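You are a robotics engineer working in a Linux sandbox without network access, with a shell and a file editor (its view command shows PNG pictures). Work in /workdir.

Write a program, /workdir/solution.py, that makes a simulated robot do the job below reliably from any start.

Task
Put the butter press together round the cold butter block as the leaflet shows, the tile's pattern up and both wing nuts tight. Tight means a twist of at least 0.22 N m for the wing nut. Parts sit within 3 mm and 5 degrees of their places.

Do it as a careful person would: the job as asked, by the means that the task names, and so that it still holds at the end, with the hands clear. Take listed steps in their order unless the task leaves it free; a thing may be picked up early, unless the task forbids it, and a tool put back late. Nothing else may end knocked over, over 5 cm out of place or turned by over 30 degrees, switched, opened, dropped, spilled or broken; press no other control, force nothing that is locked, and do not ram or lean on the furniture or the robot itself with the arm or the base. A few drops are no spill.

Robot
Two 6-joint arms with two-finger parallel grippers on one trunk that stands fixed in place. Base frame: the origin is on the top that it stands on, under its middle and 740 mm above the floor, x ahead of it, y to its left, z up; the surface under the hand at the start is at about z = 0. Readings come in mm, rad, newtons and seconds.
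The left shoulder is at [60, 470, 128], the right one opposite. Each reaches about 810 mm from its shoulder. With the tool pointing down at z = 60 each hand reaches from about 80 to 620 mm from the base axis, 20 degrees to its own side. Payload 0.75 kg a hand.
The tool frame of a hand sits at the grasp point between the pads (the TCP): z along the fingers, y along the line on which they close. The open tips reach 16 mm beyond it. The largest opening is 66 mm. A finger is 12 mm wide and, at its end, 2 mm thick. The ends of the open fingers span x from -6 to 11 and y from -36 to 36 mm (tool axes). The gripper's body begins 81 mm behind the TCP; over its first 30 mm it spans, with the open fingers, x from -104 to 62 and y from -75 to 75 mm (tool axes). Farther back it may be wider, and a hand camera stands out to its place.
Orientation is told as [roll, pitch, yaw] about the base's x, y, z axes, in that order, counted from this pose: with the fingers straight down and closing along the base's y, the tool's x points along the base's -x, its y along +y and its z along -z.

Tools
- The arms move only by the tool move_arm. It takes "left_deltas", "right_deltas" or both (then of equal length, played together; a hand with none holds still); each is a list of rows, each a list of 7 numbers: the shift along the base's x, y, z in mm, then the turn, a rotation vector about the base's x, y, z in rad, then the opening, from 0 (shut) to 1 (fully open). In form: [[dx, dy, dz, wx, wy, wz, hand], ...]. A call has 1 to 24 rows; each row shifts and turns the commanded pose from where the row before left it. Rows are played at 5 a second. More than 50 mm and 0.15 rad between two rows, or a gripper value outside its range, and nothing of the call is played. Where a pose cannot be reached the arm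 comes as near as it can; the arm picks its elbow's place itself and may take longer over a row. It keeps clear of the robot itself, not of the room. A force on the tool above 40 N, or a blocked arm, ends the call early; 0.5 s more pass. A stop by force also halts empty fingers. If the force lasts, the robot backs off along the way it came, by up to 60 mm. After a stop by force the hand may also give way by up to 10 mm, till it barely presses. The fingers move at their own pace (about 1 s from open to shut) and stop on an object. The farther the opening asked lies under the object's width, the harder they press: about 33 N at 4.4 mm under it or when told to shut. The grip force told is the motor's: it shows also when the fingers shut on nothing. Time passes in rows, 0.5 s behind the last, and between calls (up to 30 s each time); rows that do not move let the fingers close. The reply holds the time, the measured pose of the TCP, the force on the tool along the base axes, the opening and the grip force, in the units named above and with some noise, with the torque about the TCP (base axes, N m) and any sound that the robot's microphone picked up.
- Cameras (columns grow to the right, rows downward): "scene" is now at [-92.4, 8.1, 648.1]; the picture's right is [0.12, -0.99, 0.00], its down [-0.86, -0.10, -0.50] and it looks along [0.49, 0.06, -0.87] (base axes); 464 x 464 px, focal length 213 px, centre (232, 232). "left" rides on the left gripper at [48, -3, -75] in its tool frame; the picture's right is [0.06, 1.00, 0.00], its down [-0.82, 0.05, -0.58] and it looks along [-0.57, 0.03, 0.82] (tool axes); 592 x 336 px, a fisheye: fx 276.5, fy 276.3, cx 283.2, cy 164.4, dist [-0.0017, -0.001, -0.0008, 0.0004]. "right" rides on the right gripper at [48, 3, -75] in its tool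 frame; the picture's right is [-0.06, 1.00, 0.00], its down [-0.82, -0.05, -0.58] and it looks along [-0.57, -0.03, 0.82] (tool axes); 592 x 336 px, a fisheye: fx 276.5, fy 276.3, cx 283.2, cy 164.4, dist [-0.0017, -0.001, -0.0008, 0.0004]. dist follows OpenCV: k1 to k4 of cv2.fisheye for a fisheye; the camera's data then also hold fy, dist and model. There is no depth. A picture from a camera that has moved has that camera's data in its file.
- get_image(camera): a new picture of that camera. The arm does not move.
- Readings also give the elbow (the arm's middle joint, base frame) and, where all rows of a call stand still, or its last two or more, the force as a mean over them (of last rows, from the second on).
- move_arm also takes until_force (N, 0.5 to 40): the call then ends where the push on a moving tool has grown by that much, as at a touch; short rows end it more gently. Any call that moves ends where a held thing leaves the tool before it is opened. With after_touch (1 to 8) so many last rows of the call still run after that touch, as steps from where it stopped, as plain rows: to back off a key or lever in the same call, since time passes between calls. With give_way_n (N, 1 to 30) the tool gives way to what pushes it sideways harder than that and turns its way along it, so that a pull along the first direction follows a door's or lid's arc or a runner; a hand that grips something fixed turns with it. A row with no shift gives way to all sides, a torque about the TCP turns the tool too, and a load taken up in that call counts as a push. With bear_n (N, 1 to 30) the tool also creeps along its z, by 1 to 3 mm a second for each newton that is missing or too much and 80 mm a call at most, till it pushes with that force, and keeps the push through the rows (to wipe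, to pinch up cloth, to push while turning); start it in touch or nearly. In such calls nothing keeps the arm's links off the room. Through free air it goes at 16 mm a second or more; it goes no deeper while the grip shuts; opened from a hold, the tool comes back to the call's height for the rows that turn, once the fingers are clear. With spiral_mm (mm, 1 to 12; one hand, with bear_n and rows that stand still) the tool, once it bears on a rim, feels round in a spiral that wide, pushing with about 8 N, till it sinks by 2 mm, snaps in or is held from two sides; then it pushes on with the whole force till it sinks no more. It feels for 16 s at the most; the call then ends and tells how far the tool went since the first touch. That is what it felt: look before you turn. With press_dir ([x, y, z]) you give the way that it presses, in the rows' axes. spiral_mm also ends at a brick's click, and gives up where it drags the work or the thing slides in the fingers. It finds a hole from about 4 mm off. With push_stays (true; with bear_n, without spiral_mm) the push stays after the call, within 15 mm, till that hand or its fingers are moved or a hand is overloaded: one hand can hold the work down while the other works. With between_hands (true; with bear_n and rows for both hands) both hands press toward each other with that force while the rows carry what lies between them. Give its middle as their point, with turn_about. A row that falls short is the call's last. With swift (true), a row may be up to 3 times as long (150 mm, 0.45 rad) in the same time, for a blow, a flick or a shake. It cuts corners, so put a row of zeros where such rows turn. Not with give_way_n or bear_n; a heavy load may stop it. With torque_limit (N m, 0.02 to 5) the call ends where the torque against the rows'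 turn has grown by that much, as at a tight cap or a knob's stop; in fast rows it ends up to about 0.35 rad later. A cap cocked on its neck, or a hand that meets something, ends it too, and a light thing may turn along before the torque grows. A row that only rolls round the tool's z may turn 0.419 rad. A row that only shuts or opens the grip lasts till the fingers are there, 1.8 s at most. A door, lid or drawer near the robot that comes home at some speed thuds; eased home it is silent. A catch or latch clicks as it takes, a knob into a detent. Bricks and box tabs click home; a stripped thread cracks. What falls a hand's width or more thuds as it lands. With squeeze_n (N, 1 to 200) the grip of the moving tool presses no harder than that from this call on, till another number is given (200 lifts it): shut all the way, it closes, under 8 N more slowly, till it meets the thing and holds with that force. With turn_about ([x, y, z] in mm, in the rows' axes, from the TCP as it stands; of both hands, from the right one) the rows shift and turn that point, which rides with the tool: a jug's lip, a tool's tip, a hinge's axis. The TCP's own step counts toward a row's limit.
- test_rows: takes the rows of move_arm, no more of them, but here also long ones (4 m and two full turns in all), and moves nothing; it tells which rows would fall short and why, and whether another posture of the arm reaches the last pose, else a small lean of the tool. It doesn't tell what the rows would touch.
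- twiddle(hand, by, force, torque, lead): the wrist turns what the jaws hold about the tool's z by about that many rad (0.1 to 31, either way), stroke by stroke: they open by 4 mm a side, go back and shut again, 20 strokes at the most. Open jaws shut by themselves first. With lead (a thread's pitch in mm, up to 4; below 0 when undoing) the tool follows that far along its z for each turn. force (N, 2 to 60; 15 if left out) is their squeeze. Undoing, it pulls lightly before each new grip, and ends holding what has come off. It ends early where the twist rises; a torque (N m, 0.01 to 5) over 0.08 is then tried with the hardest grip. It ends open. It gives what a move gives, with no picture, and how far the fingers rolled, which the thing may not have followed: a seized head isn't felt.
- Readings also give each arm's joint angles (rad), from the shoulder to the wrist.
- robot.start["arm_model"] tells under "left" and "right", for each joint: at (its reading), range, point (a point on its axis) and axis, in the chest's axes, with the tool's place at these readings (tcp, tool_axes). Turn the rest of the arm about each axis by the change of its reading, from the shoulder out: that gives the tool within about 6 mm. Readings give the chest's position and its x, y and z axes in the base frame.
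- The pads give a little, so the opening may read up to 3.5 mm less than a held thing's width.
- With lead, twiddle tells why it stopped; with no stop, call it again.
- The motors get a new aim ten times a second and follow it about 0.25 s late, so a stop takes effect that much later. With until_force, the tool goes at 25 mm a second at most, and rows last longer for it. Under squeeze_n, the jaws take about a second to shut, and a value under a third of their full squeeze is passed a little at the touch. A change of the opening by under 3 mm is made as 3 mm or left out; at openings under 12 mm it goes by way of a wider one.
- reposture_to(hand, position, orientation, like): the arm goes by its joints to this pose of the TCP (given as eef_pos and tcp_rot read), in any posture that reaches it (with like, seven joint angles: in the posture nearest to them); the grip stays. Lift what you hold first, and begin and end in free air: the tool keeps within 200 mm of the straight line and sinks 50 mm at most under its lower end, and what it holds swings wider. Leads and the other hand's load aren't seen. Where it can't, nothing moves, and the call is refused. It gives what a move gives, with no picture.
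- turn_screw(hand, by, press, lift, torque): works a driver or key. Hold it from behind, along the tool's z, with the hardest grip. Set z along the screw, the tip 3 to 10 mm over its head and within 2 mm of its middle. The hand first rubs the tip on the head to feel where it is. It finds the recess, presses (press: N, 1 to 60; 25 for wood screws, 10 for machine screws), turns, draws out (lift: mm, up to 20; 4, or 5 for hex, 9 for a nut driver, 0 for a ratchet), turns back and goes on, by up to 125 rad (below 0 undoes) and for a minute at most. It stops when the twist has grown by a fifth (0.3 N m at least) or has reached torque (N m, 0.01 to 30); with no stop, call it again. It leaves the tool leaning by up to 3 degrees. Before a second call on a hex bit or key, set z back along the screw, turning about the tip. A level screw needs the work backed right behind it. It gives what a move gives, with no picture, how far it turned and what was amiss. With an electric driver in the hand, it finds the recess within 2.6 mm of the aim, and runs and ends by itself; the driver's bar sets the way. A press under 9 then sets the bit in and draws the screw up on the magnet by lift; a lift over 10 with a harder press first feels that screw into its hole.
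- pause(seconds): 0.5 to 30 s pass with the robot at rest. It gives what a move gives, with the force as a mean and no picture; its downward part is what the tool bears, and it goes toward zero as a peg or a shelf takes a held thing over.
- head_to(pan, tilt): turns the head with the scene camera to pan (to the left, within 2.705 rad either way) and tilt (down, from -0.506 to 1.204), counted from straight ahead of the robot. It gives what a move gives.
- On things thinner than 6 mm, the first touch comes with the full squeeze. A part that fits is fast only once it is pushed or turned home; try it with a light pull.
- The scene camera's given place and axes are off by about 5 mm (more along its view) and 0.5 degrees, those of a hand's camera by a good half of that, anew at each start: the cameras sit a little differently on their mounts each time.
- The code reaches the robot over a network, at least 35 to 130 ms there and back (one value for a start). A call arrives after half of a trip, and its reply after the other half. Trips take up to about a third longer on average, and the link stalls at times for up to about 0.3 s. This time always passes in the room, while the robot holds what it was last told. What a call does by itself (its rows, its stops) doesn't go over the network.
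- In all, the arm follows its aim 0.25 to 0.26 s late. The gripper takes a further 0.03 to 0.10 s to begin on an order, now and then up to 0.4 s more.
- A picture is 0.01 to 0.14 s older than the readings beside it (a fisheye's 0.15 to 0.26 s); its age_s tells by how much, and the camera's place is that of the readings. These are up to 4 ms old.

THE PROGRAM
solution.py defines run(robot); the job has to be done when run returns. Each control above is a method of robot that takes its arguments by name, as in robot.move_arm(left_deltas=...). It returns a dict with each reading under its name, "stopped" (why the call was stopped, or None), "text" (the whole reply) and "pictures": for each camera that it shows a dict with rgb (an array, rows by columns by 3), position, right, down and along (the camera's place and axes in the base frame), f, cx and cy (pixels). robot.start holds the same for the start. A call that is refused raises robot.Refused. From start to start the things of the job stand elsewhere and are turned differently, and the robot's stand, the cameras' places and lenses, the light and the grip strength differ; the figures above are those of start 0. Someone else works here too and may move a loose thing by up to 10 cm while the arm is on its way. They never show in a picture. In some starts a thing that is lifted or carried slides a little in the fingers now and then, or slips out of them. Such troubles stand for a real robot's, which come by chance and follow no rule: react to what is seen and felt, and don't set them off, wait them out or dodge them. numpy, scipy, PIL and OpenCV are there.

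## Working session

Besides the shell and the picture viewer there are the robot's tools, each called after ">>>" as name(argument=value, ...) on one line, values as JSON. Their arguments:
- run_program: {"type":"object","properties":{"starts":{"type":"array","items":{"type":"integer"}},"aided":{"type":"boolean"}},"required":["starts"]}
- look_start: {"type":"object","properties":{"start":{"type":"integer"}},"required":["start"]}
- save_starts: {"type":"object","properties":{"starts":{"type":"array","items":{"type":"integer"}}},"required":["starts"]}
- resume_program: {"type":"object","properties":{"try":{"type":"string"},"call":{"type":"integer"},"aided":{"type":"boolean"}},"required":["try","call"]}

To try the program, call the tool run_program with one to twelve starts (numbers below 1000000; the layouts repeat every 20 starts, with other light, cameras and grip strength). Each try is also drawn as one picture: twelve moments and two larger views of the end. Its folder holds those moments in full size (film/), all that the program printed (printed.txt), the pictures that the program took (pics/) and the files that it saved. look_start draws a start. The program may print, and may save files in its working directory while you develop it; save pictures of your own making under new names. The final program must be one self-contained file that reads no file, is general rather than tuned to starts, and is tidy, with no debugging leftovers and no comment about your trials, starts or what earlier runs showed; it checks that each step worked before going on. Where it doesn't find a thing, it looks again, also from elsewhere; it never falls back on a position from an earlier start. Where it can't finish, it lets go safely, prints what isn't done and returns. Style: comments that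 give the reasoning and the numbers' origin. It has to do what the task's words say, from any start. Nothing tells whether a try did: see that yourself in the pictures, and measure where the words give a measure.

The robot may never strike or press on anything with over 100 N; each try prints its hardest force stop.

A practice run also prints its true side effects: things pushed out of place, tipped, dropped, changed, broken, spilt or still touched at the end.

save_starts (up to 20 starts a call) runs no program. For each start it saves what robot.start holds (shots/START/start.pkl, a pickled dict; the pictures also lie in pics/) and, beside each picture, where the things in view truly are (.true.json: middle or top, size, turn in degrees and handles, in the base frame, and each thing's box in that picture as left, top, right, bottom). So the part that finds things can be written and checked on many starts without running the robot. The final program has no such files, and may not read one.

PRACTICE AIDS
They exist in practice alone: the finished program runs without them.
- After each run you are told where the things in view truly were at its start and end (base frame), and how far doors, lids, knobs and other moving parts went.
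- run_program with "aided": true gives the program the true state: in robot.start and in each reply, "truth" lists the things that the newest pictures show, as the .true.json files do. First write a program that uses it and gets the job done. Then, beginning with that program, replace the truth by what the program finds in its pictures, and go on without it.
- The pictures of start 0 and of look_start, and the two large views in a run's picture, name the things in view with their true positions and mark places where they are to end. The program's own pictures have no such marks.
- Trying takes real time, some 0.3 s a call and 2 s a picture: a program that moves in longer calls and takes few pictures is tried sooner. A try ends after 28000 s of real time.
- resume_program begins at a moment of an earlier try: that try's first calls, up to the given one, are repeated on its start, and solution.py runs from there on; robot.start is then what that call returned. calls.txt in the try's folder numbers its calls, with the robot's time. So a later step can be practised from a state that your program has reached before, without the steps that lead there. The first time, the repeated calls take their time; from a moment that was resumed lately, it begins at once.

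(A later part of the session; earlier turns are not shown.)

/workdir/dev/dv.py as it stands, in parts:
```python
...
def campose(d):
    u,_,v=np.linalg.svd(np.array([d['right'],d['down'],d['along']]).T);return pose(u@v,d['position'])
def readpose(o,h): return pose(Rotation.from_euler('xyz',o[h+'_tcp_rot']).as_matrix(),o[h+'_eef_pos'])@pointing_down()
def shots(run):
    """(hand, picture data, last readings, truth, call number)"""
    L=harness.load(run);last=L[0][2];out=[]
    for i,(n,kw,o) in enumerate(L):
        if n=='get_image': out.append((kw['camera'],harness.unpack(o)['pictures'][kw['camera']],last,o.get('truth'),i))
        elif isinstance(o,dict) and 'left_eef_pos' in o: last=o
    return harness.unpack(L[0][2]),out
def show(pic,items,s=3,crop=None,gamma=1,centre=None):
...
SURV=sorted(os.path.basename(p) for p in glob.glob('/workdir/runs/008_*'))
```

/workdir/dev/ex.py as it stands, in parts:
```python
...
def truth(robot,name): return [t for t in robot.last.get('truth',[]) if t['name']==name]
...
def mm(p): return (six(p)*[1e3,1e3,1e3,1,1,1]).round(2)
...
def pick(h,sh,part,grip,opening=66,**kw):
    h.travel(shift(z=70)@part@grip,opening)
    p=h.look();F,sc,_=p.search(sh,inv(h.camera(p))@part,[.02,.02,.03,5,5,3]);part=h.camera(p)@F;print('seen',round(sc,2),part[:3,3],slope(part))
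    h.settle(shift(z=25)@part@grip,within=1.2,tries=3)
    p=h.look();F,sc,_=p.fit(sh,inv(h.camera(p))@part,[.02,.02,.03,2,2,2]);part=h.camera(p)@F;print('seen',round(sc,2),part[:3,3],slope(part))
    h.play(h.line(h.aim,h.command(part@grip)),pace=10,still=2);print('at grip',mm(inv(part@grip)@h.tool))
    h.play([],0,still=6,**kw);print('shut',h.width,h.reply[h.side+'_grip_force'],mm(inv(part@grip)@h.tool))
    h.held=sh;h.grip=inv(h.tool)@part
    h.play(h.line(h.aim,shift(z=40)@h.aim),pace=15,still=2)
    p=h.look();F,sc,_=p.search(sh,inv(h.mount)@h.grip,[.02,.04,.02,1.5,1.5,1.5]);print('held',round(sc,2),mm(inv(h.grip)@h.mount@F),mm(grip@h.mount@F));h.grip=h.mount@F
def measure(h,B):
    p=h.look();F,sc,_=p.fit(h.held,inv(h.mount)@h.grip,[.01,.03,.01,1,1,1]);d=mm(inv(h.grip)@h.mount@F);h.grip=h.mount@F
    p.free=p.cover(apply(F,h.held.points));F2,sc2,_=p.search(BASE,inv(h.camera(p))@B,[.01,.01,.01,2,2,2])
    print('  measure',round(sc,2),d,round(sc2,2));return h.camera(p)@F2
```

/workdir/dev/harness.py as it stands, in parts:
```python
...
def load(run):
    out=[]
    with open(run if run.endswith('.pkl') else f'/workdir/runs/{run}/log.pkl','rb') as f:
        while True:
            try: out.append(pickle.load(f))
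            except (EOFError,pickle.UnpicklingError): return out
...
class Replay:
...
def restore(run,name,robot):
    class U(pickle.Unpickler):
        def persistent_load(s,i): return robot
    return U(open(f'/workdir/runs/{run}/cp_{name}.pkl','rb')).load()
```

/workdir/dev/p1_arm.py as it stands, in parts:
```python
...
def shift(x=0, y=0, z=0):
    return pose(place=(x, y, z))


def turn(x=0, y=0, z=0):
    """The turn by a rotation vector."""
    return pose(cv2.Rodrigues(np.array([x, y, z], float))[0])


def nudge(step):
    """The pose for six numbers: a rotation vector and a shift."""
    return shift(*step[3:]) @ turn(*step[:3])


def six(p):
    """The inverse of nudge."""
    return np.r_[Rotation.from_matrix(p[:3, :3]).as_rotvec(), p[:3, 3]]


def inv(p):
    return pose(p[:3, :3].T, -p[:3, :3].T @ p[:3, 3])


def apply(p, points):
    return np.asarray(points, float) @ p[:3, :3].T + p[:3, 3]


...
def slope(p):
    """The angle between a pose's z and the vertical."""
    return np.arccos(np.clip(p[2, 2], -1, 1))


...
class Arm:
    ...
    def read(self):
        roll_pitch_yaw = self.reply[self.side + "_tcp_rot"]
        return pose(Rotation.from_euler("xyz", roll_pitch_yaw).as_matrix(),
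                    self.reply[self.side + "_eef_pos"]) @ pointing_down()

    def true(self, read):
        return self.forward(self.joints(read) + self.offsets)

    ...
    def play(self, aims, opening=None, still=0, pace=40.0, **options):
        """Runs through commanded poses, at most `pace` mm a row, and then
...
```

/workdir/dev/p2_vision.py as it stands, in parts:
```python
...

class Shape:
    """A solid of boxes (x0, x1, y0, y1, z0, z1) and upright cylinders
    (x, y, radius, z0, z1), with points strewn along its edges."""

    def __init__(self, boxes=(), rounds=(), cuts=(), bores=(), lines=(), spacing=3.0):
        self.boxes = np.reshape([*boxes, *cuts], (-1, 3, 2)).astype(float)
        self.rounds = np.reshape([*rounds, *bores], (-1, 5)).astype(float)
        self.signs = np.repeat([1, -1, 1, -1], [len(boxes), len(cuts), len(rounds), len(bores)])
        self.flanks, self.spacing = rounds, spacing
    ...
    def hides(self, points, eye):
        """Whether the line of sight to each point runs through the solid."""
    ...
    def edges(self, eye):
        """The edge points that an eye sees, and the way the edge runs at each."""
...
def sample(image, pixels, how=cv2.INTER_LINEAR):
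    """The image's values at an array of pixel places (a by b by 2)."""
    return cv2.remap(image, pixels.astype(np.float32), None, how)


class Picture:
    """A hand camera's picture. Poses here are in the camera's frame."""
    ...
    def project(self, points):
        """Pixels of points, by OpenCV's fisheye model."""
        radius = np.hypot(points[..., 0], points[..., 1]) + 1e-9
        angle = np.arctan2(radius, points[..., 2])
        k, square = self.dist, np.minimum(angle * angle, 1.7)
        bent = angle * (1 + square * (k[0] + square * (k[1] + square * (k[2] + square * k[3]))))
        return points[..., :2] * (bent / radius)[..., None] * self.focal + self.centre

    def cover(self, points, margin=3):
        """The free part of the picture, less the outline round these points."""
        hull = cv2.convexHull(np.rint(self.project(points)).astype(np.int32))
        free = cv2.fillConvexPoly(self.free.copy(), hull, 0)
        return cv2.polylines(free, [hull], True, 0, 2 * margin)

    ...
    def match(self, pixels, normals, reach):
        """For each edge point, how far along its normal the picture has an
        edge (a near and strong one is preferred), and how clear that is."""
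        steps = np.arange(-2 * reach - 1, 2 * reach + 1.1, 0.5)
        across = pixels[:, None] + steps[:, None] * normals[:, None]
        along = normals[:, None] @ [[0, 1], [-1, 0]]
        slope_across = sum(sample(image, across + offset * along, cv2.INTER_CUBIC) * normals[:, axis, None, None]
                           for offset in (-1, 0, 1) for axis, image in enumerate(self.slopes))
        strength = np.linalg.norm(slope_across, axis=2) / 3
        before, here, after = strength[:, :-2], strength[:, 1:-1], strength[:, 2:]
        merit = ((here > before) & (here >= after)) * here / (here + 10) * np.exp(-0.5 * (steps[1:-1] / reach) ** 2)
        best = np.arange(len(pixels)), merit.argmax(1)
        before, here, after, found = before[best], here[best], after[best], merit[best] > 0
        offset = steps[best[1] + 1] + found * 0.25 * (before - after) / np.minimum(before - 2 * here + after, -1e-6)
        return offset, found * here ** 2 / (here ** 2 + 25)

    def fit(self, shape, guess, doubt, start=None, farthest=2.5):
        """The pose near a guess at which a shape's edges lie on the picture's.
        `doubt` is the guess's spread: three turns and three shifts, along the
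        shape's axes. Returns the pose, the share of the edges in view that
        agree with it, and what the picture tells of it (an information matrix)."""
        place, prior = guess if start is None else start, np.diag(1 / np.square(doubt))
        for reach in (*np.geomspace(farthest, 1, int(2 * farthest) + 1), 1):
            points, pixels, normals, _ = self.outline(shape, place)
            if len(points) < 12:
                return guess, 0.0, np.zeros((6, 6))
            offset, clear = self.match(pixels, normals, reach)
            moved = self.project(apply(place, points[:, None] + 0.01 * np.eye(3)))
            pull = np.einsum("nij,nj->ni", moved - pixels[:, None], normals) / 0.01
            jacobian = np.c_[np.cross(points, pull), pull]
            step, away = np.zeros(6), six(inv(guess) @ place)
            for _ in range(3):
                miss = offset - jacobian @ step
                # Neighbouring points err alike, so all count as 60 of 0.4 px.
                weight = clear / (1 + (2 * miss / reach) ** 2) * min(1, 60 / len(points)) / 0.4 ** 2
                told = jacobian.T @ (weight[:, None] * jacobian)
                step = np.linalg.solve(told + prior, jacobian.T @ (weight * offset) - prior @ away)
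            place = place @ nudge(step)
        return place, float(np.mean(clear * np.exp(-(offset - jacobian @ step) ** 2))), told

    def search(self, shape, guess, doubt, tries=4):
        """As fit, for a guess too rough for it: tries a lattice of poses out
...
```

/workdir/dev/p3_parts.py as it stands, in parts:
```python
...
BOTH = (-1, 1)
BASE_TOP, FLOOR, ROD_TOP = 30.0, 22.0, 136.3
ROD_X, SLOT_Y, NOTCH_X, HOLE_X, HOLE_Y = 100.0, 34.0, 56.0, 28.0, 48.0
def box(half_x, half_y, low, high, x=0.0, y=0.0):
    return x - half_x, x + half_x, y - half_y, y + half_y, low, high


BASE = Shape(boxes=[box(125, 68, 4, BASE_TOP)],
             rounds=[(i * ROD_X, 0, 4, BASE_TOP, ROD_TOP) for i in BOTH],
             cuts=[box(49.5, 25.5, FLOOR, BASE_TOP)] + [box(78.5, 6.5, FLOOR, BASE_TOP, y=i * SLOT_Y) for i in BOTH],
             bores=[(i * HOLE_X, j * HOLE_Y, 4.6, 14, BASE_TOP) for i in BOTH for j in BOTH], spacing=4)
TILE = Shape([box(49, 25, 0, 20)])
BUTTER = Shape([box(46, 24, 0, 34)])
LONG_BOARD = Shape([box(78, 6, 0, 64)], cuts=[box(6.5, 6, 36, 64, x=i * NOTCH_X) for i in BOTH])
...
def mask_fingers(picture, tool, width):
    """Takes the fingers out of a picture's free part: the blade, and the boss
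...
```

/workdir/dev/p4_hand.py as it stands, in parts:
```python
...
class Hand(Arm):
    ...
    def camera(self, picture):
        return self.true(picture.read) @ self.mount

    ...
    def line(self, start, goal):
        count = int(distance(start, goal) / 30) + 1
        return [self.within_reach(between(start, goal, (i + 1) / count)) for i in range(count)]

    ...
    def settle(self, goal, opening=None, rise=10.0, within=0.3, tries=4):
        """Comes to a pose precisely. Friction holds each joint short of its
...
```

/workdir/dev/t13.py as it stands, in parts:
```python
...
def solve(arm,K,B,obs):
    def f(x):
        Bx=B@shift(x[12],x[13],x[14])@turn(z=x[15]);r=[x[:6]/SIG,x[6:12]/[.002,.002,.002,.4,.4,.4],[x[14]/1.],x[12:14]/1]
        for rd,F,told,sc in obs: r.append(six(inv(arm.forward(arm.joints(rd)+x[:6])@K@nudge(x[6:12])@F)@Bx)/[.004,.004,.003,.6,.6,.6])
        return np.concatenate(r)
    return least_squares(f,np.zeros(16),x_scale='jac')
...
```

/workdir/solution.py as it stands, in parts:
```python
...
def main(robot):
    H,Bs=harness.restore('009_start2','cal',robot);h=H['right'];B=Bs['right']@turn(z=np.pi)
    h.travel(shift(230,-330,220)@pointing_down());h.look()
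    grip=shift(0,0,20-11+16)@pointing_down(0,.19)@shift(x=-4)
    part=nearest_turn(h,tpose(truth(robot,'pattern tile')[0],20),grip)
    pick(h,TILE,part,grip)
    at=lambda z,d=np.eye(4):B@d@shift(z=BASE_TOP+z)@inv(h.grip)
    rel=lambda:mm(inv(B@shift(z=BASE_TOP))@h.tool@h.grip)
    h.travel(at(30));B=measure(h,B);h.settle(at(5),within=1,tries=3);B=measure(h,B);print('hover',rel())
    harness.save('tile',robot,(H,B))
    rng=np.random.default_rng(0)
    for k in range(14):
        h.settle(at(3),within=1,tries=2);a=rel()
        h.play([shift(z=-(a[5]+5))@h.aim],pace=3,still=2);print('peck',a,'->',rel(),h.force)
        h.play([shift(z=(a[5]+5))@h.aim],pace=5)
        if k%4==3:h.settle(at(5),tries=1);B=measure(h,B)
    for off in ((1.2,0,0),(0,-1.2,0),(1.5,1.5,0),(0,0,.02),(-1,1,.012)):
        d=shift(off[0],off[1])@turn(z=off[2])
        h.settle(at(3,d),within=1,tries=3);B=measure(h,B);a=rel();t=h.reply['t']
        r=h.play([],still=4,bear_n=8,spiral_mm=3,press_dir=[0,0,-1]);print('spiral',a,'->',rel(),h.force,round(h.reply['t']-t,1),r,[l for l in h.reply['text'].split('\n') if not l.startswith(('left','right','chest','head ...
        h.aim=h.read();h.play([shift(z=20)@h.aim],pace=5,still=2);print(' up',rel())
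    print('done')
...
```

View /workdir/v/a.png

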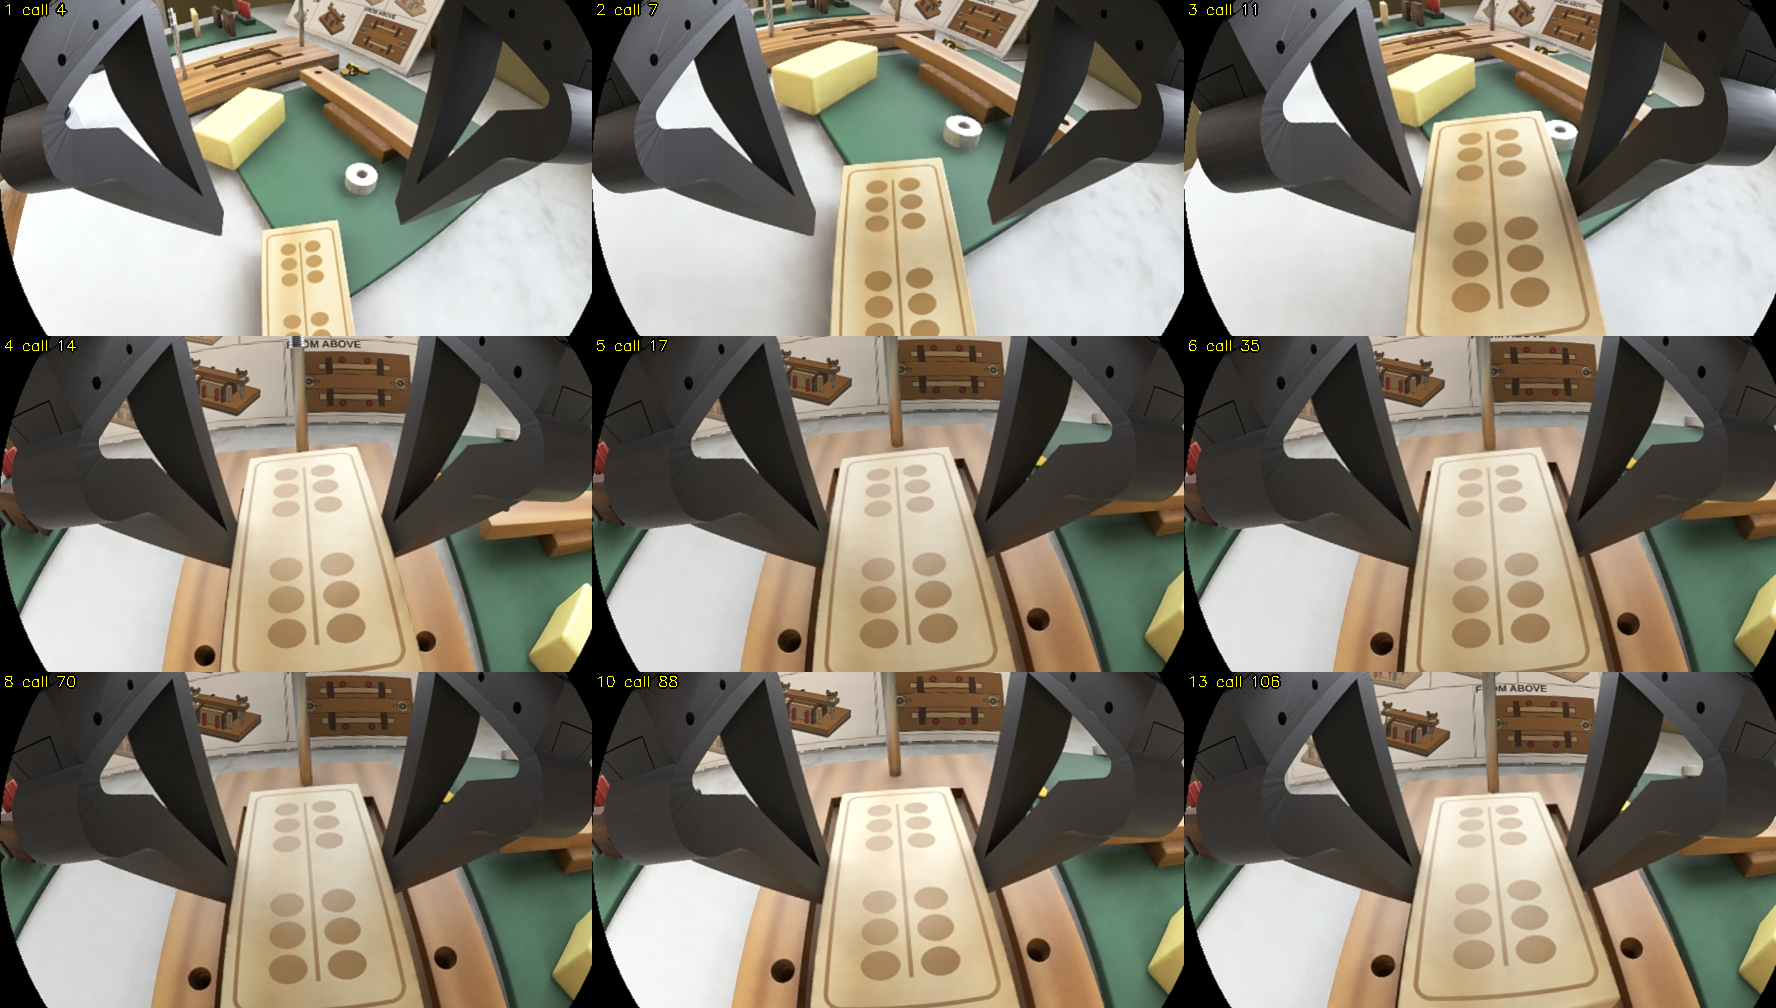

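```bash
cd /workdir && cat > dev/t16.py <<'E'
from dv import *
from p3_parts import *
cal=pickle.load(open('/workdir/v/cal2.pkl','rb'));res=pickle.load(open('/workdir/v/cal.pkl','rb'))
def tpose(t,h): return shift(*t['centre'])@turn(z=np.radians(t['yaw']))@shift(z=-h/2)
def ortho(p,M,hx,hy,z,r=.2):
    X,Y=np.meshgrid(np.arange(-hx,hx+1e-6,r),np.arange(hy,-hy-1e-6,-r));return sample(p.rgb,p.project(apply(M,np.dstack([X,Y,0*X+z]))),cv2.INTER_CUBIC).clip(0,255).astype(np.uint8)
if __name__=='__main__':
  ims=[]
  for run in SURV:
    st,S=shots(run);h='right';arm=res[run,h][0];arm.offsets,K2,K=cal[run,h];K0=inv(readpose(st,h))@campose(st['pictures'][h])
    d=S[3];p=Picture(d[1]);mask_fingers(p,inv(K),66);C=arm.true(campose(d[1])@inv(K0))@K2
    for t in d[3]:
        if 'tile' in t['name']:
            F,sc,_=p.search(TILE,inv(C)@tpose(t,20),[.08,.08,.02,3,3,1]);ims.append(ortho(p,F,55,30,20,.4));print(run,round(sc,2),t['tilt'],round(np.degrees(slope(C@F)),1))
  L=pickle.load(open('/workdir/runs/003_start2/out.pkl','rb'));p=Picture(L[9]);t=[t for t in L[9]['truth'] if 'tile' in t['name']][0]
  F,sc,_=p.search(TILE,inv(campose(L[9]))@tpose(t,20),[.1,.1,.04,6,6,3],tries=20);print(sc)
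  big=ortho(p,F,55,30,20,.1);pickle.dump(F,open('/workdir/v/F.pkl','wb'))
  for x in range(-50,51,10): cv2.line(big,(550+10*x,0),(550+10*x,25),(255,0,0))
  for y in range(-20,21,10): cv2.line(big,(0,300+10*y),(25,300+10*y),(255,0,0))
  while len(ims)%4: ims.append(ims[0]*0)
  top=np.vstack([np.hstack(ims[i:i+4]) for i in range(0,len(ims),4)])
  cv2.imwrite('/workdir/v/a.png',np.vstack([top[:,:1101],big])[...,::-1])
E
python3 dev/t16.py
```

```text
008_start21 0.92 0 0.8
008_start25 0.75 7 5.9
008_start26 0.92 0 0.9
008_start27 0.95 0 0.9
008_start29 0.97 0 16.5
008_start30 0.89 0 1.0
008_start33 0.84 0 2.1
008_start35 0.74 0 1.5
008_start36 0.78 0 8.6
008_start38 0.72 6 5.3Traceback (most recent call last):
  File "/workdir/dev/t16.py", line 15, in <module>
    L=pickle.load(open('/workdir/runs/003_start2/out.pkl','rb'));p=Picture(L[9]);t=[t for t in L[9]['truth'] if 'tile' in t['name']][0]
                                                                                               ~~~~^^^^^^^^^
TypeError: 'NoneType' object is not iterable
```

View /workdir/v/a.png

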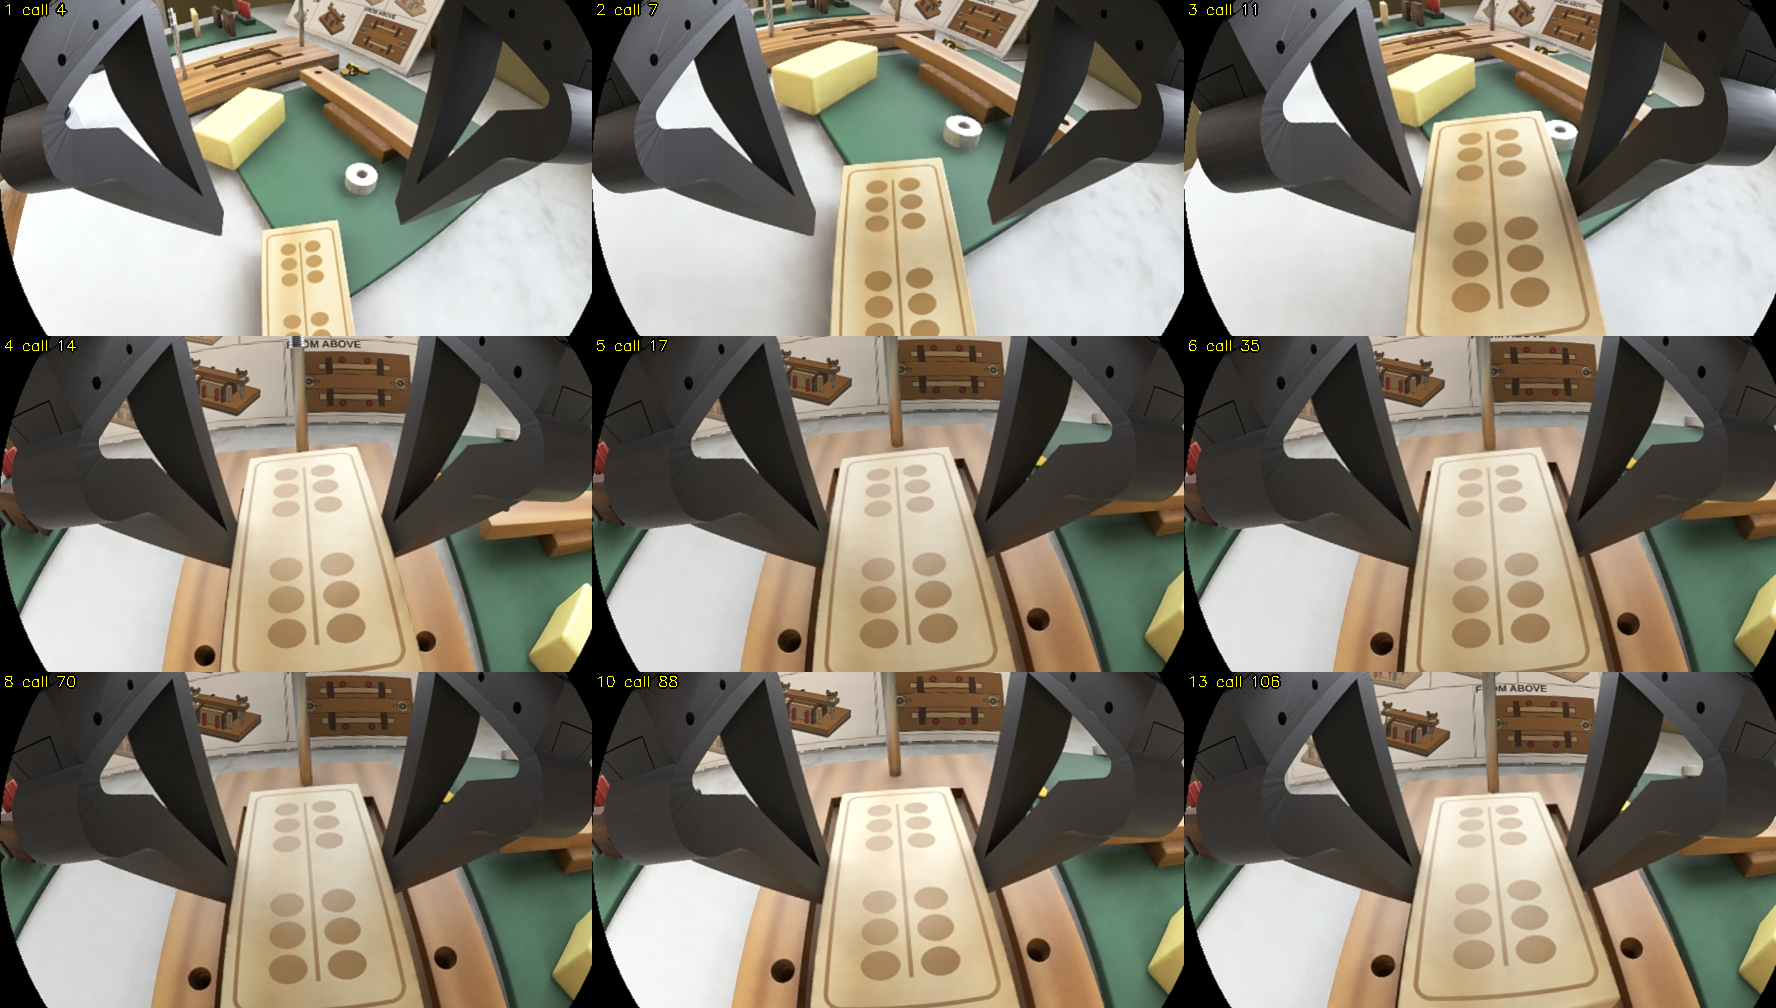

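```bash
cd /workdir && sed -i "s/t=\[t for t in L\[9\]\['truth'\] if 'tile' in t\['name'\]\]\[0\]/t=dict(centre=[220,-345,17],yaw=-117)/" dev/t16.py && python3 dev/t16.py | tail -1
```

```text
0.9409824917172608
```

View /workdir/v/a.png

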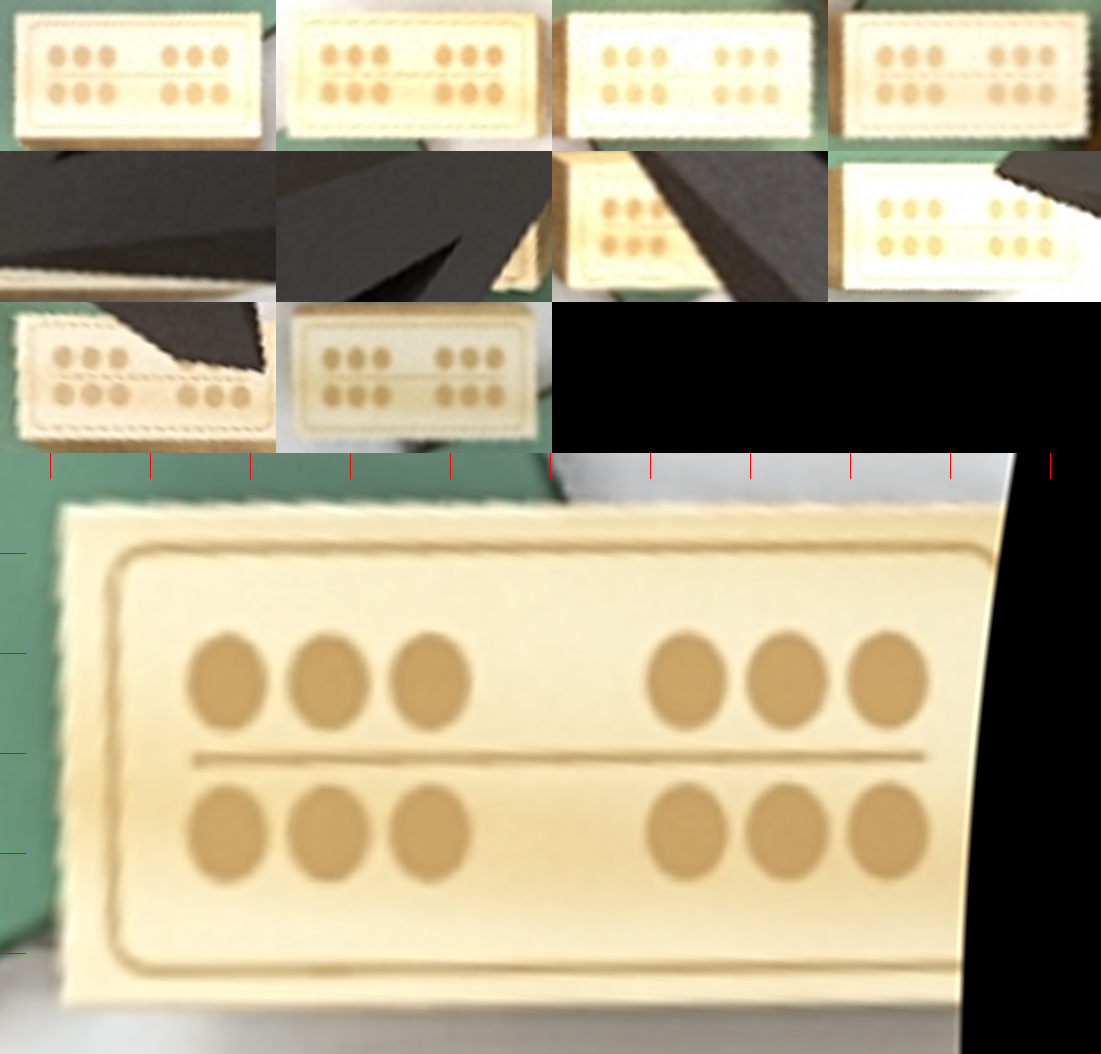

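```bash
cd /workdir && python3 - <<'E'
s=open('dev/p3_parts.py').read()
s=s.replace('''TILE = Shape([box(49, 25, 0, 20)])
''','''# The tile's twelve printed ovals, as short tangents, fix its pose better than
# its pale outline does, and they show only while the pattern is up.
TILE = Shape([box(49, 25, 0, 20)], lines=[
    [(i * x + 4 * np.cos(a + da), j * 7.55 + 5 * np.sin(a + da), 20) for da in (-0.12, 0.12)]
    for i in BOTH for j in BOTH for x in (13, 23, 33) for a in np.arange(6) * np.pi / 3])
''')
open('dev/p3_parts.py','w').write(s)
s=open('dev/ex.py').read()
s=s.replace("p.search(sh,inv(h.camera(p))@part,[.02,.02,.03,5,5,3])","p.search(sh,inv(h.camera(p))@part,[.06,.06,.03,3,3,2],tries=8)")
s=s.replace("p.fit(sh,inv(h.camera(p))@part,[.02,.02,.03,2,2,2])","p.search(sh,inv(h.camera(p))@part,[.03,.03,.02,1.5,1.5,1.5])")
s=s.replace("p.fit(h.held,inv(h.mount)@h.grip,[.01,.03,.01,1,1,1])","p.search(h.held,inv(h.mount)@h.grip,[.02,.04,.02,1.5,1,1.5])")
s=s.replace("print('  measure',round(sc,2),d,round(sc2,2))","t=truth(h.robot,'pattern tile')[0];print('  measure',round(sc,2),d,round(sc2,2),mm(inv(B)@h.camera(p)@F2),'rel',mm(inv(F2)@F)[3:],np.subtract(t['centre'],(322,1,10)),t['tilt'])")
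open('dev/ex.py','w').write(s)
s=open('solution.py').read()
s=s.replace("range(14)","range(12)").replace("h.play([shift(z=20)@h.aim],pace=5,still=2)","h.play([shift(z=28)@h.aim],pace=8,still=2)").replace("for off in ((1.2,0,0),(0,-1.2,0),(1.5,1.5,0),(0,0,.02),(-1,1,.012))","for off in ((1.5,0,0),(0,-1.5,0),(-1.5,1.5,0))").replace("h.settle(at(3,d),within=1,tries=3);B=measure(h,B)","B=measure(h,B);h.settle(at(3,d),within=1,tries=3)")
open('solution.py','w').write(s)
E
```

```text
(no output)
```

>>> resume_program(try="009_start2", call=18, aided=true)

```text
start 2: the program ran to its end; ended at 233 s after 88 calls; force stops 0; side effects: bp tile is still touched; picture: runs/012_start2/film.png
truly, at the start (base frame, mm): butter press base middle [322.0, 1.0, 68.0], turned -177.0 degrees; pattern tile middle [220.0, -345.0, 17.0], turned -117.0 degrees; cold butter block middle [253.0, -163.0, 25.0], turned 32.0 degrees; long side board middle [256.0, 409.0, 40.0], turned -96.0 degrees; short end board middle [382.0, 428.0, 36.0], turned -96.0 degrees; spacer collar middle [515.0, -233.0, 12.0], turned 176.0 degrees; long side board middle [313.0, 403.0, 40.0], turned -96.0 degrees; short end board middle [381.0, 301.0, 36.0], turned -96.0 degrees; spacer collar middle [312.0, -278.0, 14.0], turned -62.0 degrees; red peg middle [461.0, 451.0, 39.0], turned 84.0 degrees; red peg middle [458.0, 415.0, 39.0], turned 84.0 degrees; red peg middle [454.0, 379.0, 39.0], turned 84.0 degrees; red peg middle [450.0, 344.0, 39.0], turned 84.0 degrees; plunger bar middle [370.0, -222.0, 23.0], turned -90.0 degrees; wing nut middle [445.0, -257.0, 17.0], turned -9.0 degrees; wing nut middle [445.0, -102.0, 17.0], turned -19.0 degrees
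truly, at the end (base frame, mm): butter press base middle [322.0, 1.0, 68.0], turned -177.0 degrees; pattern tile middle [306.0, -1.0, 39.0], turned -177.0 degrees; cold butter block middle [253.0, -163.0, 25.0], turned 32.0 degrees; long side board middle [256.0, 409.0, 40.0], turned -96.0 degrees; short end board middle [382.0, 428.0, 36.0], turned -96.0 degrees; spacer collar middle [515.0, -232.0, 12.0], turned 174.0 degrees; long side board middle [313.0, 403.0, 40.0], turned -96.0 degrees; short end board middle [381.0, 301.0, 36.0], turned -96.0 degrees; spacer collar middle [312.0, -278.0, 14.0], turned -62.0 degrees; red peg middle [461.0, 451.0, 39.0], turned 84.0 degrees; red peg middle [458.0, 415.0, 39.0], turned 84.0 degrees; red peg middle [454.0, 379.0, 39.0], turned 84.0 degrees; red peg middle [450.0, 344.0, 39.0], turned 84.0 degrees; plunger bar middle [370.0, -222.0, 23.0], turned -90.0 degrees; green parts board middle [370.0, -222.0, 4.0], turned -90.0 degrees; green parts board middle [352.0, 369.0, 12.0], turned -96.0 degrees
188s real | done
```

```bash
cd /workdir && cat runs/012*/out.txt
```

```text
seen 0.87 [ 220.46 -344.      4.04] 0.17774458795596332
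seen 0.87 [ 221.25 -342.67    4.01] 0.16554493244409463
at grip [ 2.73  3.09 -7.52  0.11  1.21  0.57]
shut 48.5 32.7 [ 0.94 -0.01 -2.05  0.32  1.14  0.73]
held 0.81 [ 8.85  8.32 -6.16 -0.53  1.13  1.09] [10.17  8.33 -7.99 -0.35  0.03  1.86]
  measure 0.81 [ 0.39 -1.93  1.81  0.15  0.   -0.19] 0.78 [-0.96 -2.28 -3.93 -1.38  2.59  0.66] rel [ 2.53 -1.53 54.02] [ 2. -1. 55.] 1
  measure 0.84 [ 1.01 -1.86 -0.22  0.11  0.02 -0.12] 0.81 [-0.28  0.4   0.54 -0.32 -0.14  0.14] rel [ 0.48  0.39 33.93] [-1.  0. 35.] 0
hover [ 3.54 -3.47  1.39  0.48  0.39  3.93]
CHECKPOINT tile call 18
peck [ 1.56 -2.57  5.95 -0.73  0.48  2.63] -> [ 3.6  -5.53  5.12 -0.56  0.31 -1.98] [0.5 1.5 8.4]
peck [ 3.46 -1.47 -0.62  0.71 -0.01  3.34] -> [ 3.52 -3.53  1.1   1.09  0.15 -4.06] [1.8 1.1 2.3]
peck [ 3.36  2.5  -0.64  1.52 -1.66  2.97] -> [ 3.54 -4.52 -0.88  0.91 -1.54 -1.38] [2.2 2.9 9.7]
peck [ 7.37 -1.32 -2.78  2.09  1.63  3.65] -> [ 7.38 -2.36 -3.    2.01  1.13 -1.75] [-0.8 -1.8  8. ]
  measure 0.85 [-4.76  1.28  1.05 -0.02 -0.08  0.08] 0.79 [ 0.77 -0.88 -1.32  0.26  0.23  0.15] rel [-1.27 -1.79 34.08] [-2. -2. 35.] 1
peck [-5.1   2.59  1.2   0.16  0.35  2.09] -> [-1.99 -1.35  5.64  0.74  1.77 -1.12] [0.8 1.7 4.9]
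peck [-1.99 -3.28 -0.28  0.75  1.2   2.06] -> [-0.03 -4.28 -0.2   0.33  0.24 -4.64] [1.2 1.2 2.1]
peck [-0.21  0.8  -2.85 -1.22  0.24  4.27] -> [ 1.84 -2.19 -0.72 -1.22  0.47 -1.73] [-0.6  0.1  9.6]
peck [ 5.86 -5.96 -5.55  1.33  3.59  5.84] -> [ 9.84 -8.89 -5.02  2.19  4.93 -1.65] [1.  3.5 9.4]
  measure 0.85 [ 0.9   1.51  1.45 -0.02  0.01 -0.01] 0.79 [-1.48 -0.59  0.98 -0.1  -0.31 -0.21] rel [ 0.58 -1.43 35.44] [-1. -2. 37.] 0
peck [ 0.35 -0.17 -0.73  0.05  0.2   5.65] -> [ 0.38 -2.25 -0.13  0.43  0.47 -5.04] [0.4 0.5 1.6]
peck [-3.5  -2.31 -1.6   1.28 -0.35  3.14] -> [-6.48 -2.45 -2.45  1.43  0.27 -5.45] [ 0.4 -0.2  3.8]
peck [ 0.52 -6.17  0.14 -0.41  0.11  4.61] -> [ 4.53 -9.1   1.69  0.11  0.77 -1.29] [1.4 0.3 5.3]
peck [ 2.32  0.84  4.56 -0.66  0.46  3.46] -> [ 2.29  0.81  4.39 -0.74  0.66 -1.33] [0.5 0.8 9.8]
  measure 0.84 [ 0.16  4.76 -0.32 -0.06  0.01  0.06] 0.81 [-0.64  0.75 -0.28 -0.24  0.    0.17] rel [-0.52 -0.18 35.33] [-2.  0. 36.] 1
  measure 0.84 [ 0.01 -0.07  0.01  0.   -0.   -0.  ] 0.81 [ 0.19  0.18 -0.24  0.05  0.05  0.12] rel [-0.58 -0.22 35.21] [-2.  0. 36.] 1
spiral [-8.84  3.25 -2.68  0.28 -1.5  -0.09] -> [  9.82  -7.16 -12.33  -1.58   0.25  -6.13] [ -4.  -13.    7.4] 17.9 None ['the right tool went since the first touch: [-2.7, -0.4, -0.3]']
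 up [-11.33  11.21   4.14 -11.95   3.82   2.65]
  measure 0.84 [ 0.87 -0.53 15.61  2.85  0.04 -0.55] 0.83 [ 0.56 -0.76 -0.12  0.05 -0.46 -0.15] rel [-9.12  4.34 32.23] [-11.   4.  34.] 1
spiral [ 1.22 -3.04 -0.84  1.75  0.92  5.98] -> [-5.62 -5.26  1.33  1.51  0.65 -6.12] [0.9 1.3 2. ] 6.3 stopped in row 4 (right hand): it sank and bears again, or is held from two sides; the commanded pose is now the measured one ['the right tool went since the first touch: [0.1, 0.0, -4.0]', 'stopped in row 4 (right hand): it sank and bears again, or is held from two sides; the commanded pose is now the measured one']
 up [-26.35   2.52  -5.22  -0.09  -3.06   7.17]
  measure 0.8 [ 1.24  7.15 -0.28  0.08  0.01 -0.15] 0.79 [-1.41 -0.68 -2.04  0.22  0.07 -0.16] rel [-0.2  -3.18 37.18] [-1. -3. 39.] 2
spiral [-2.93 -2.32  4.41 -2.22  2.11  5.76] -> [ 21.69 -11.    12.84  -3.22  -0.09  -6.24] [ 0.4  0.  10. ] 17.8 None ['the right tool went since the first touch: [-1.4, -3.4, -5.0]']
 up [ -0.54  14.56  15.57 -14.79  -0.38  -3.39]
done
```

```bash
cd /workdir
python3 - <<'E'
s=open('/workdir/dev/p2_vision.py').read()
s=s.replace("""        edge (a near and strong one is preferred), and how clear that is.\"\"\"""","""        edge (a near and strong one is preferred), how clear that is, and on
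        which side it is brighter.\"\"\"""")
s=s.replace("""        return offset, found * here ** 2 / (here ** 2 + 25)""","""        bright_side = slope_across[best[0], best[1] + 1].sum(1) / (27 ** 0.5 * here + 1e-6)
        return offset, found * here ** 2 / (here ** 2 + 25), bright_side""")
s=s.replace("""        place, prior = guess if start is None else start, np.diag(1 / np.square(doubt))""","""        # A seventh unknown is how far bright faces spill over their edges, in px.
        place, prior = guess if start is None else start, np.diag(1 / np.square([*doubt, 0.25]))""")
s=s.replace("offset, clear = self.match(pixels, normals, reach)","offset, clear, bright_side = self.match(pixels, normals, reach)")
s=s.replace("jacobian = np.c_[np.cross(points, pull), pull]","jacobian = np.c_[np.cross(points, pull), pull, -bright_side]")
s=s.replace("step, away = np.zeros(6), six(inv(guess) @ place)","step, away = np.zeros(7), np.r_[six(inv(guess) @ place), -SPILL]")
s=s.replace("place = place @ nudge(step)\n","place = place @ nudge(step[:6])\n        self.spill = step[6]  # DEV\n")
s=s.replace("** 2))), told\n","** 2))), told[:6, :6]\n")
s=s.replace("class Shape:","SPILL = 0.1\n\n\nclass Shape:",1)
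open('/workdir/dev/p2_vision.py','w').write(s)
E
cat > dev/bun.py <<'E'
from dv import *
from p3_parts import *
def bundle(views,make,par,free,rounds=4,reach=(2,1.5,1,1),doubt=None):
    """views: [(picture, pose)]; eliminates each view's pose and spill; returns par"""
    par=dict(par);views=list(views)
    for it in range(rounds):
        sh=make(par);shs=[make(dict(par,**{k:par[k]+1e-3})) for k in free];H=np.eye(len(free))/2**2;g=np.zeros(len(free));sp=[];sc=[];res=[]
        for i,(p,M) in enumerate(views):
            M,s,_=p.fit(sh,M,ANY if doubt is None else doubt,farthest=1.5);views[i]=(p,M);sp.append(p.spill);sc.append(s)
            eye=inv(M)[:3,3]
            def alle(s):
                hd=s.hides;s.hides=lambda P,e:np.zeros(len(P),bool);r=s.edges(eye);del s.hides;return r
            P,W=alle(sh);u=p.project(apply(M,P));ok=~sh.hides(P,eye)&(sample(p.free,u[None],0)[0]>0)
            dP=[(alle(s)[0]-P)[ok]/1e-3 for s in shs];P,W,u=P[ok],W[ok],u[ok]
            t=p.project(apply(M,P+.1*W))-u;t/=np.linalg.norm(t,axis=1)[:,None];n=t@[[0,1],[-1,0]];r=reach[min(it,len(reach)-1)]
            off,cl,br=p.match(u,n,r);pull=np.einsum('nij,nj->ni',p.project(apply(M,P[:,None]+.01*np.eye(3)))-u[:,None],n)/.01
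            J=np.c_[np.cross(P,pull),pull,-br];A=np.array([(d*pull).sum(1) for d in dP]).T;e=off+br*p.spill;w=cl/(1+(2*e/r)**2)/.3**2*min(1,100/len(P))
            JJ=J.T@(w[:,None]*J)+np.diag(1/np.square([*(ANY if doubt is None else doubt),.3]));JA=J.T@(w[:,None]*A);K=np.linalg.solve(JJ,JA).T
            H+=A.T@(w[:,None]*A)-K@JA;g+=A.T@(w*e)-K@(J.T@(w*e));res.append(np.median(np.abs(e)))
        d=np.linalg.solve(H,g)*1.2
        for k,x in zip(free,d): par[k]+=x
    sd=np.sqrt(np.diag(np.linalg.inv(H)))
    print(' '.join(f'{k}={par[k]:.2f}({s:.2f})' for k,s in zip(free,sd)),'| score',np.mean(sc).round(3),'spill',np.mean(sp).round(2),np.std(sp).round(2),'mad',np.mean(res).round(3))
    return par,views
ANY=np.array([.1,.1,.1,9,9,9])
E
cat > dev/t17.py <<'E'
from bun import *
res=pickle.load(open('/workdir/v/cal.pkl','rb'));V=[]
for run in SURV:
    st,S=shots(run)
    for h in ('left','right'):
        arm,K,B,obs=res[run,h]
        for d,o in list(zip([s for s in S if s[0]==h][-4:],obs))[::3]:
            p=Picture(d[1]);mask_fingers(p,inv(K),66);V.append((p,o[1]))
def make(p):
    T=30
    return Shape(boxes=[box(125,p['W'],p['bot'],T)],rounds=[(i*p['rx'],0,p['rr'],T,p['rt']) for i in BOTH],cuts=[box(p['ax'],p['ay'],p['af'],T)]+[box(p['sx'],p['sw'],p['sf'],T,y=i*p['sy']) for i in BOTH],bores=[(i*p['hx'],j*p['hy'],p['hr'],14,T) for i in BOTH for j in BOTH],spacing=3.07)
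par=dict(W=68,bot=4,rx=100,rr=4,rt=136.3,ax=49.5,ay=25.5,af=22,sx=78.5,sw=6.5,sf=22,sy=34,hx=28,hy=48,hr=4.6)
for a,b in ((22,4),(25,2)):
    bundle(V,make,dict(par,af=a,bot=b),list(par),rounds=6,reach=(3,2,1.5,1))
E
python3 dev/t17.py
```

```text
W=68.04(0.03) bot=3.03(0.11) rx=100.12(0.04) rr=3.70(0.02) rt=136.53(0.09) ax=49.55(0.04) ay=25.07(0.03) af=22.53(0.09) sx=78.52(0.05) sw=6.40(0.02) sf=22.17(0.08) sy=34.14(0.02) hx=28.03(0.04) hy=47.94(0.04) hr=4.19(0.03) | score 0.814 spill 0.04 0.11 mad 0.183
W=68.04(0.03) bot=3.03(0.11) rx=100.12(0.04) rr=3.70(0.02) rt=136.53(0.09) ax=49.55(0.04) ay=25.08(0.03) af=22.52(0.09) sx=78.52(0.05) sw=6.40(0.02) sf=22.16(0.08) sy=34.14(0.02) hx=28.03(0.04) hy=47.94(0.04) hr=4.19(0.03) | score 0.814 spill 0.04 0.11 mad 0.184
```

```bash
cd /workdir && python3 - <<'E'
s=open('dev/p3_parts.py').read()
s=s.replace("BASE_TOP, FLOOR, ROD_TOP = 30.0, 22.0, 136.3","BASE_TOP, FLOOR, ROD_TOP = 30.0, 22.0, 136.5").replace("box(125, 68, 4, BASE_TOP)","box(125, 68, 3, BASE_TOP)").replace("box(49.5, 25.5, FLOOR","box(49.4, 25.4, FLOOR").replace("box(78.5, 6.5, FLOOR","box(78.4, 6.4, FLOOR").replace("j * HOLE_Y, 4.6,","j * HOLE_Y, 4.3,")
open('dev/p3_parts.py','w').write(s)
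E
cat > dev/t18.py <<'E'
from bun import *
from ex import *
rb=harness.Replay('012_start2');H,B=harness.restore('012_start2','tile',rb);h=H['right'];st,S=shots('012_start2');VT=[];VB=[];ims=[]
for k,d in enumerate(S):
    h.reply=d[2];p=Picture(d[1]);p.read=h.read();mask_fingers(p,inv(h.mount),h.width);t=[t for t in d[3] if 'tile' in t['name']][0]
    G=inv(h.camera(p))@tpose(t,20) if k<3 else inv(h.mount)@h.grip
    F,sc,_=p.search(TILE,G,[.06,.06,.03,3,3,2],tries=8);VT.append((p,F))
    if k>3:
        p2=Picture(d[1]);p2.free=p.cover(apply(F,TILE.points));F2,sc2,told=p2.search(BASE,inv(h.camera(p))@B,[.01,.01,.01,2,2,2]);VB.append((p2,F2))
        print(k,round(sc,2),round(p.spill,2),round(sc2,2),round(p2.spill,2),mm(inv(F2)@F),np.sqrt(np.diag(np.linalg.inv(told)))[3:])
        if k==8: ims.append(show(p2,[(BASE,F2)],s=3));ims.append(show(p,[(TILE,F)],s=3))
def make(p): return Shape([box(49,p['W'],0,20)],lines=[[(p['ox']+i*x+p['a']*np.cos(a+da),p['oy']+j*p['y']+p['b']*np.sin(a+da),20) for da in (-.12,.12)] for i in BOTH for j in BOTH for x in (p['x1'],p['x2'],p['x3']) for a in np.arange(6)*np.pi/3],spacing=3.07)
par=dict(W=25,ox=0,oy=0,a=4,b=5,y=7.55,x1=13,x2=23,x3=33)
bundle(VT,make,par,list(par)[1:])
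cv2.imwrite('/workdir/v/a.png',np.maximum(ims[0],ims[0])[...,::-1])
E
python3 dev/t18.py
```

```text
4 0.83 -0.13 0.73 -0.11 [-8.29  5.23 10.45  2.18 -1.55 53.98] [0.13 0.05 0.1 ]
5 0.86 -0.14 0.77 0.06 [ 2.74 -5.88  1.43 -0.03  0.39 33.87] [0.12 0.04 0.07]
6 0.87 -0.14 0.74 -0.04 [-5.59  0.66  1.44 -1.78 -1.82 34.07] [0.12 0.04 0.07]
7 0.87 0.02 0.74 -0.15 [ 4.26  0.68  2.88  1.1  -1.43 35.38] [0.11 0.04 0.07]
8 0.86 -0.13 0.76 -0.12 [-3.02  1.68  0.81 -1.04 -0.2  35.32] [0.12 0.04 0.07]
9 0.86 -0.13 0.76 0.06 [-3.68  5.31  0.42  0.01 -0.23 35.15] [0.11 0.04 0.07]
10 0.86 -0.12 0.79 0.07 [-12.11  12.8   19.48  -8.55   4.35  32.11] [0.12 0.04 0.07]
11 0.83 -0.17 0.74 -0.06 [-22.9    8.88  -2.54  -0.73  -3.25  37.25] [0.12 0.04 0.08]
ox=0.08(0.04) oy=-0.05(0.01) a=4.34(0.02) b=5.12(0.02) y=7.65(0.01) x1=12.93(0.01) x2=23.12(0.02) x3=33.32(0.02) | score 0.908 spill 0.31 0.07 mad 0.104
```

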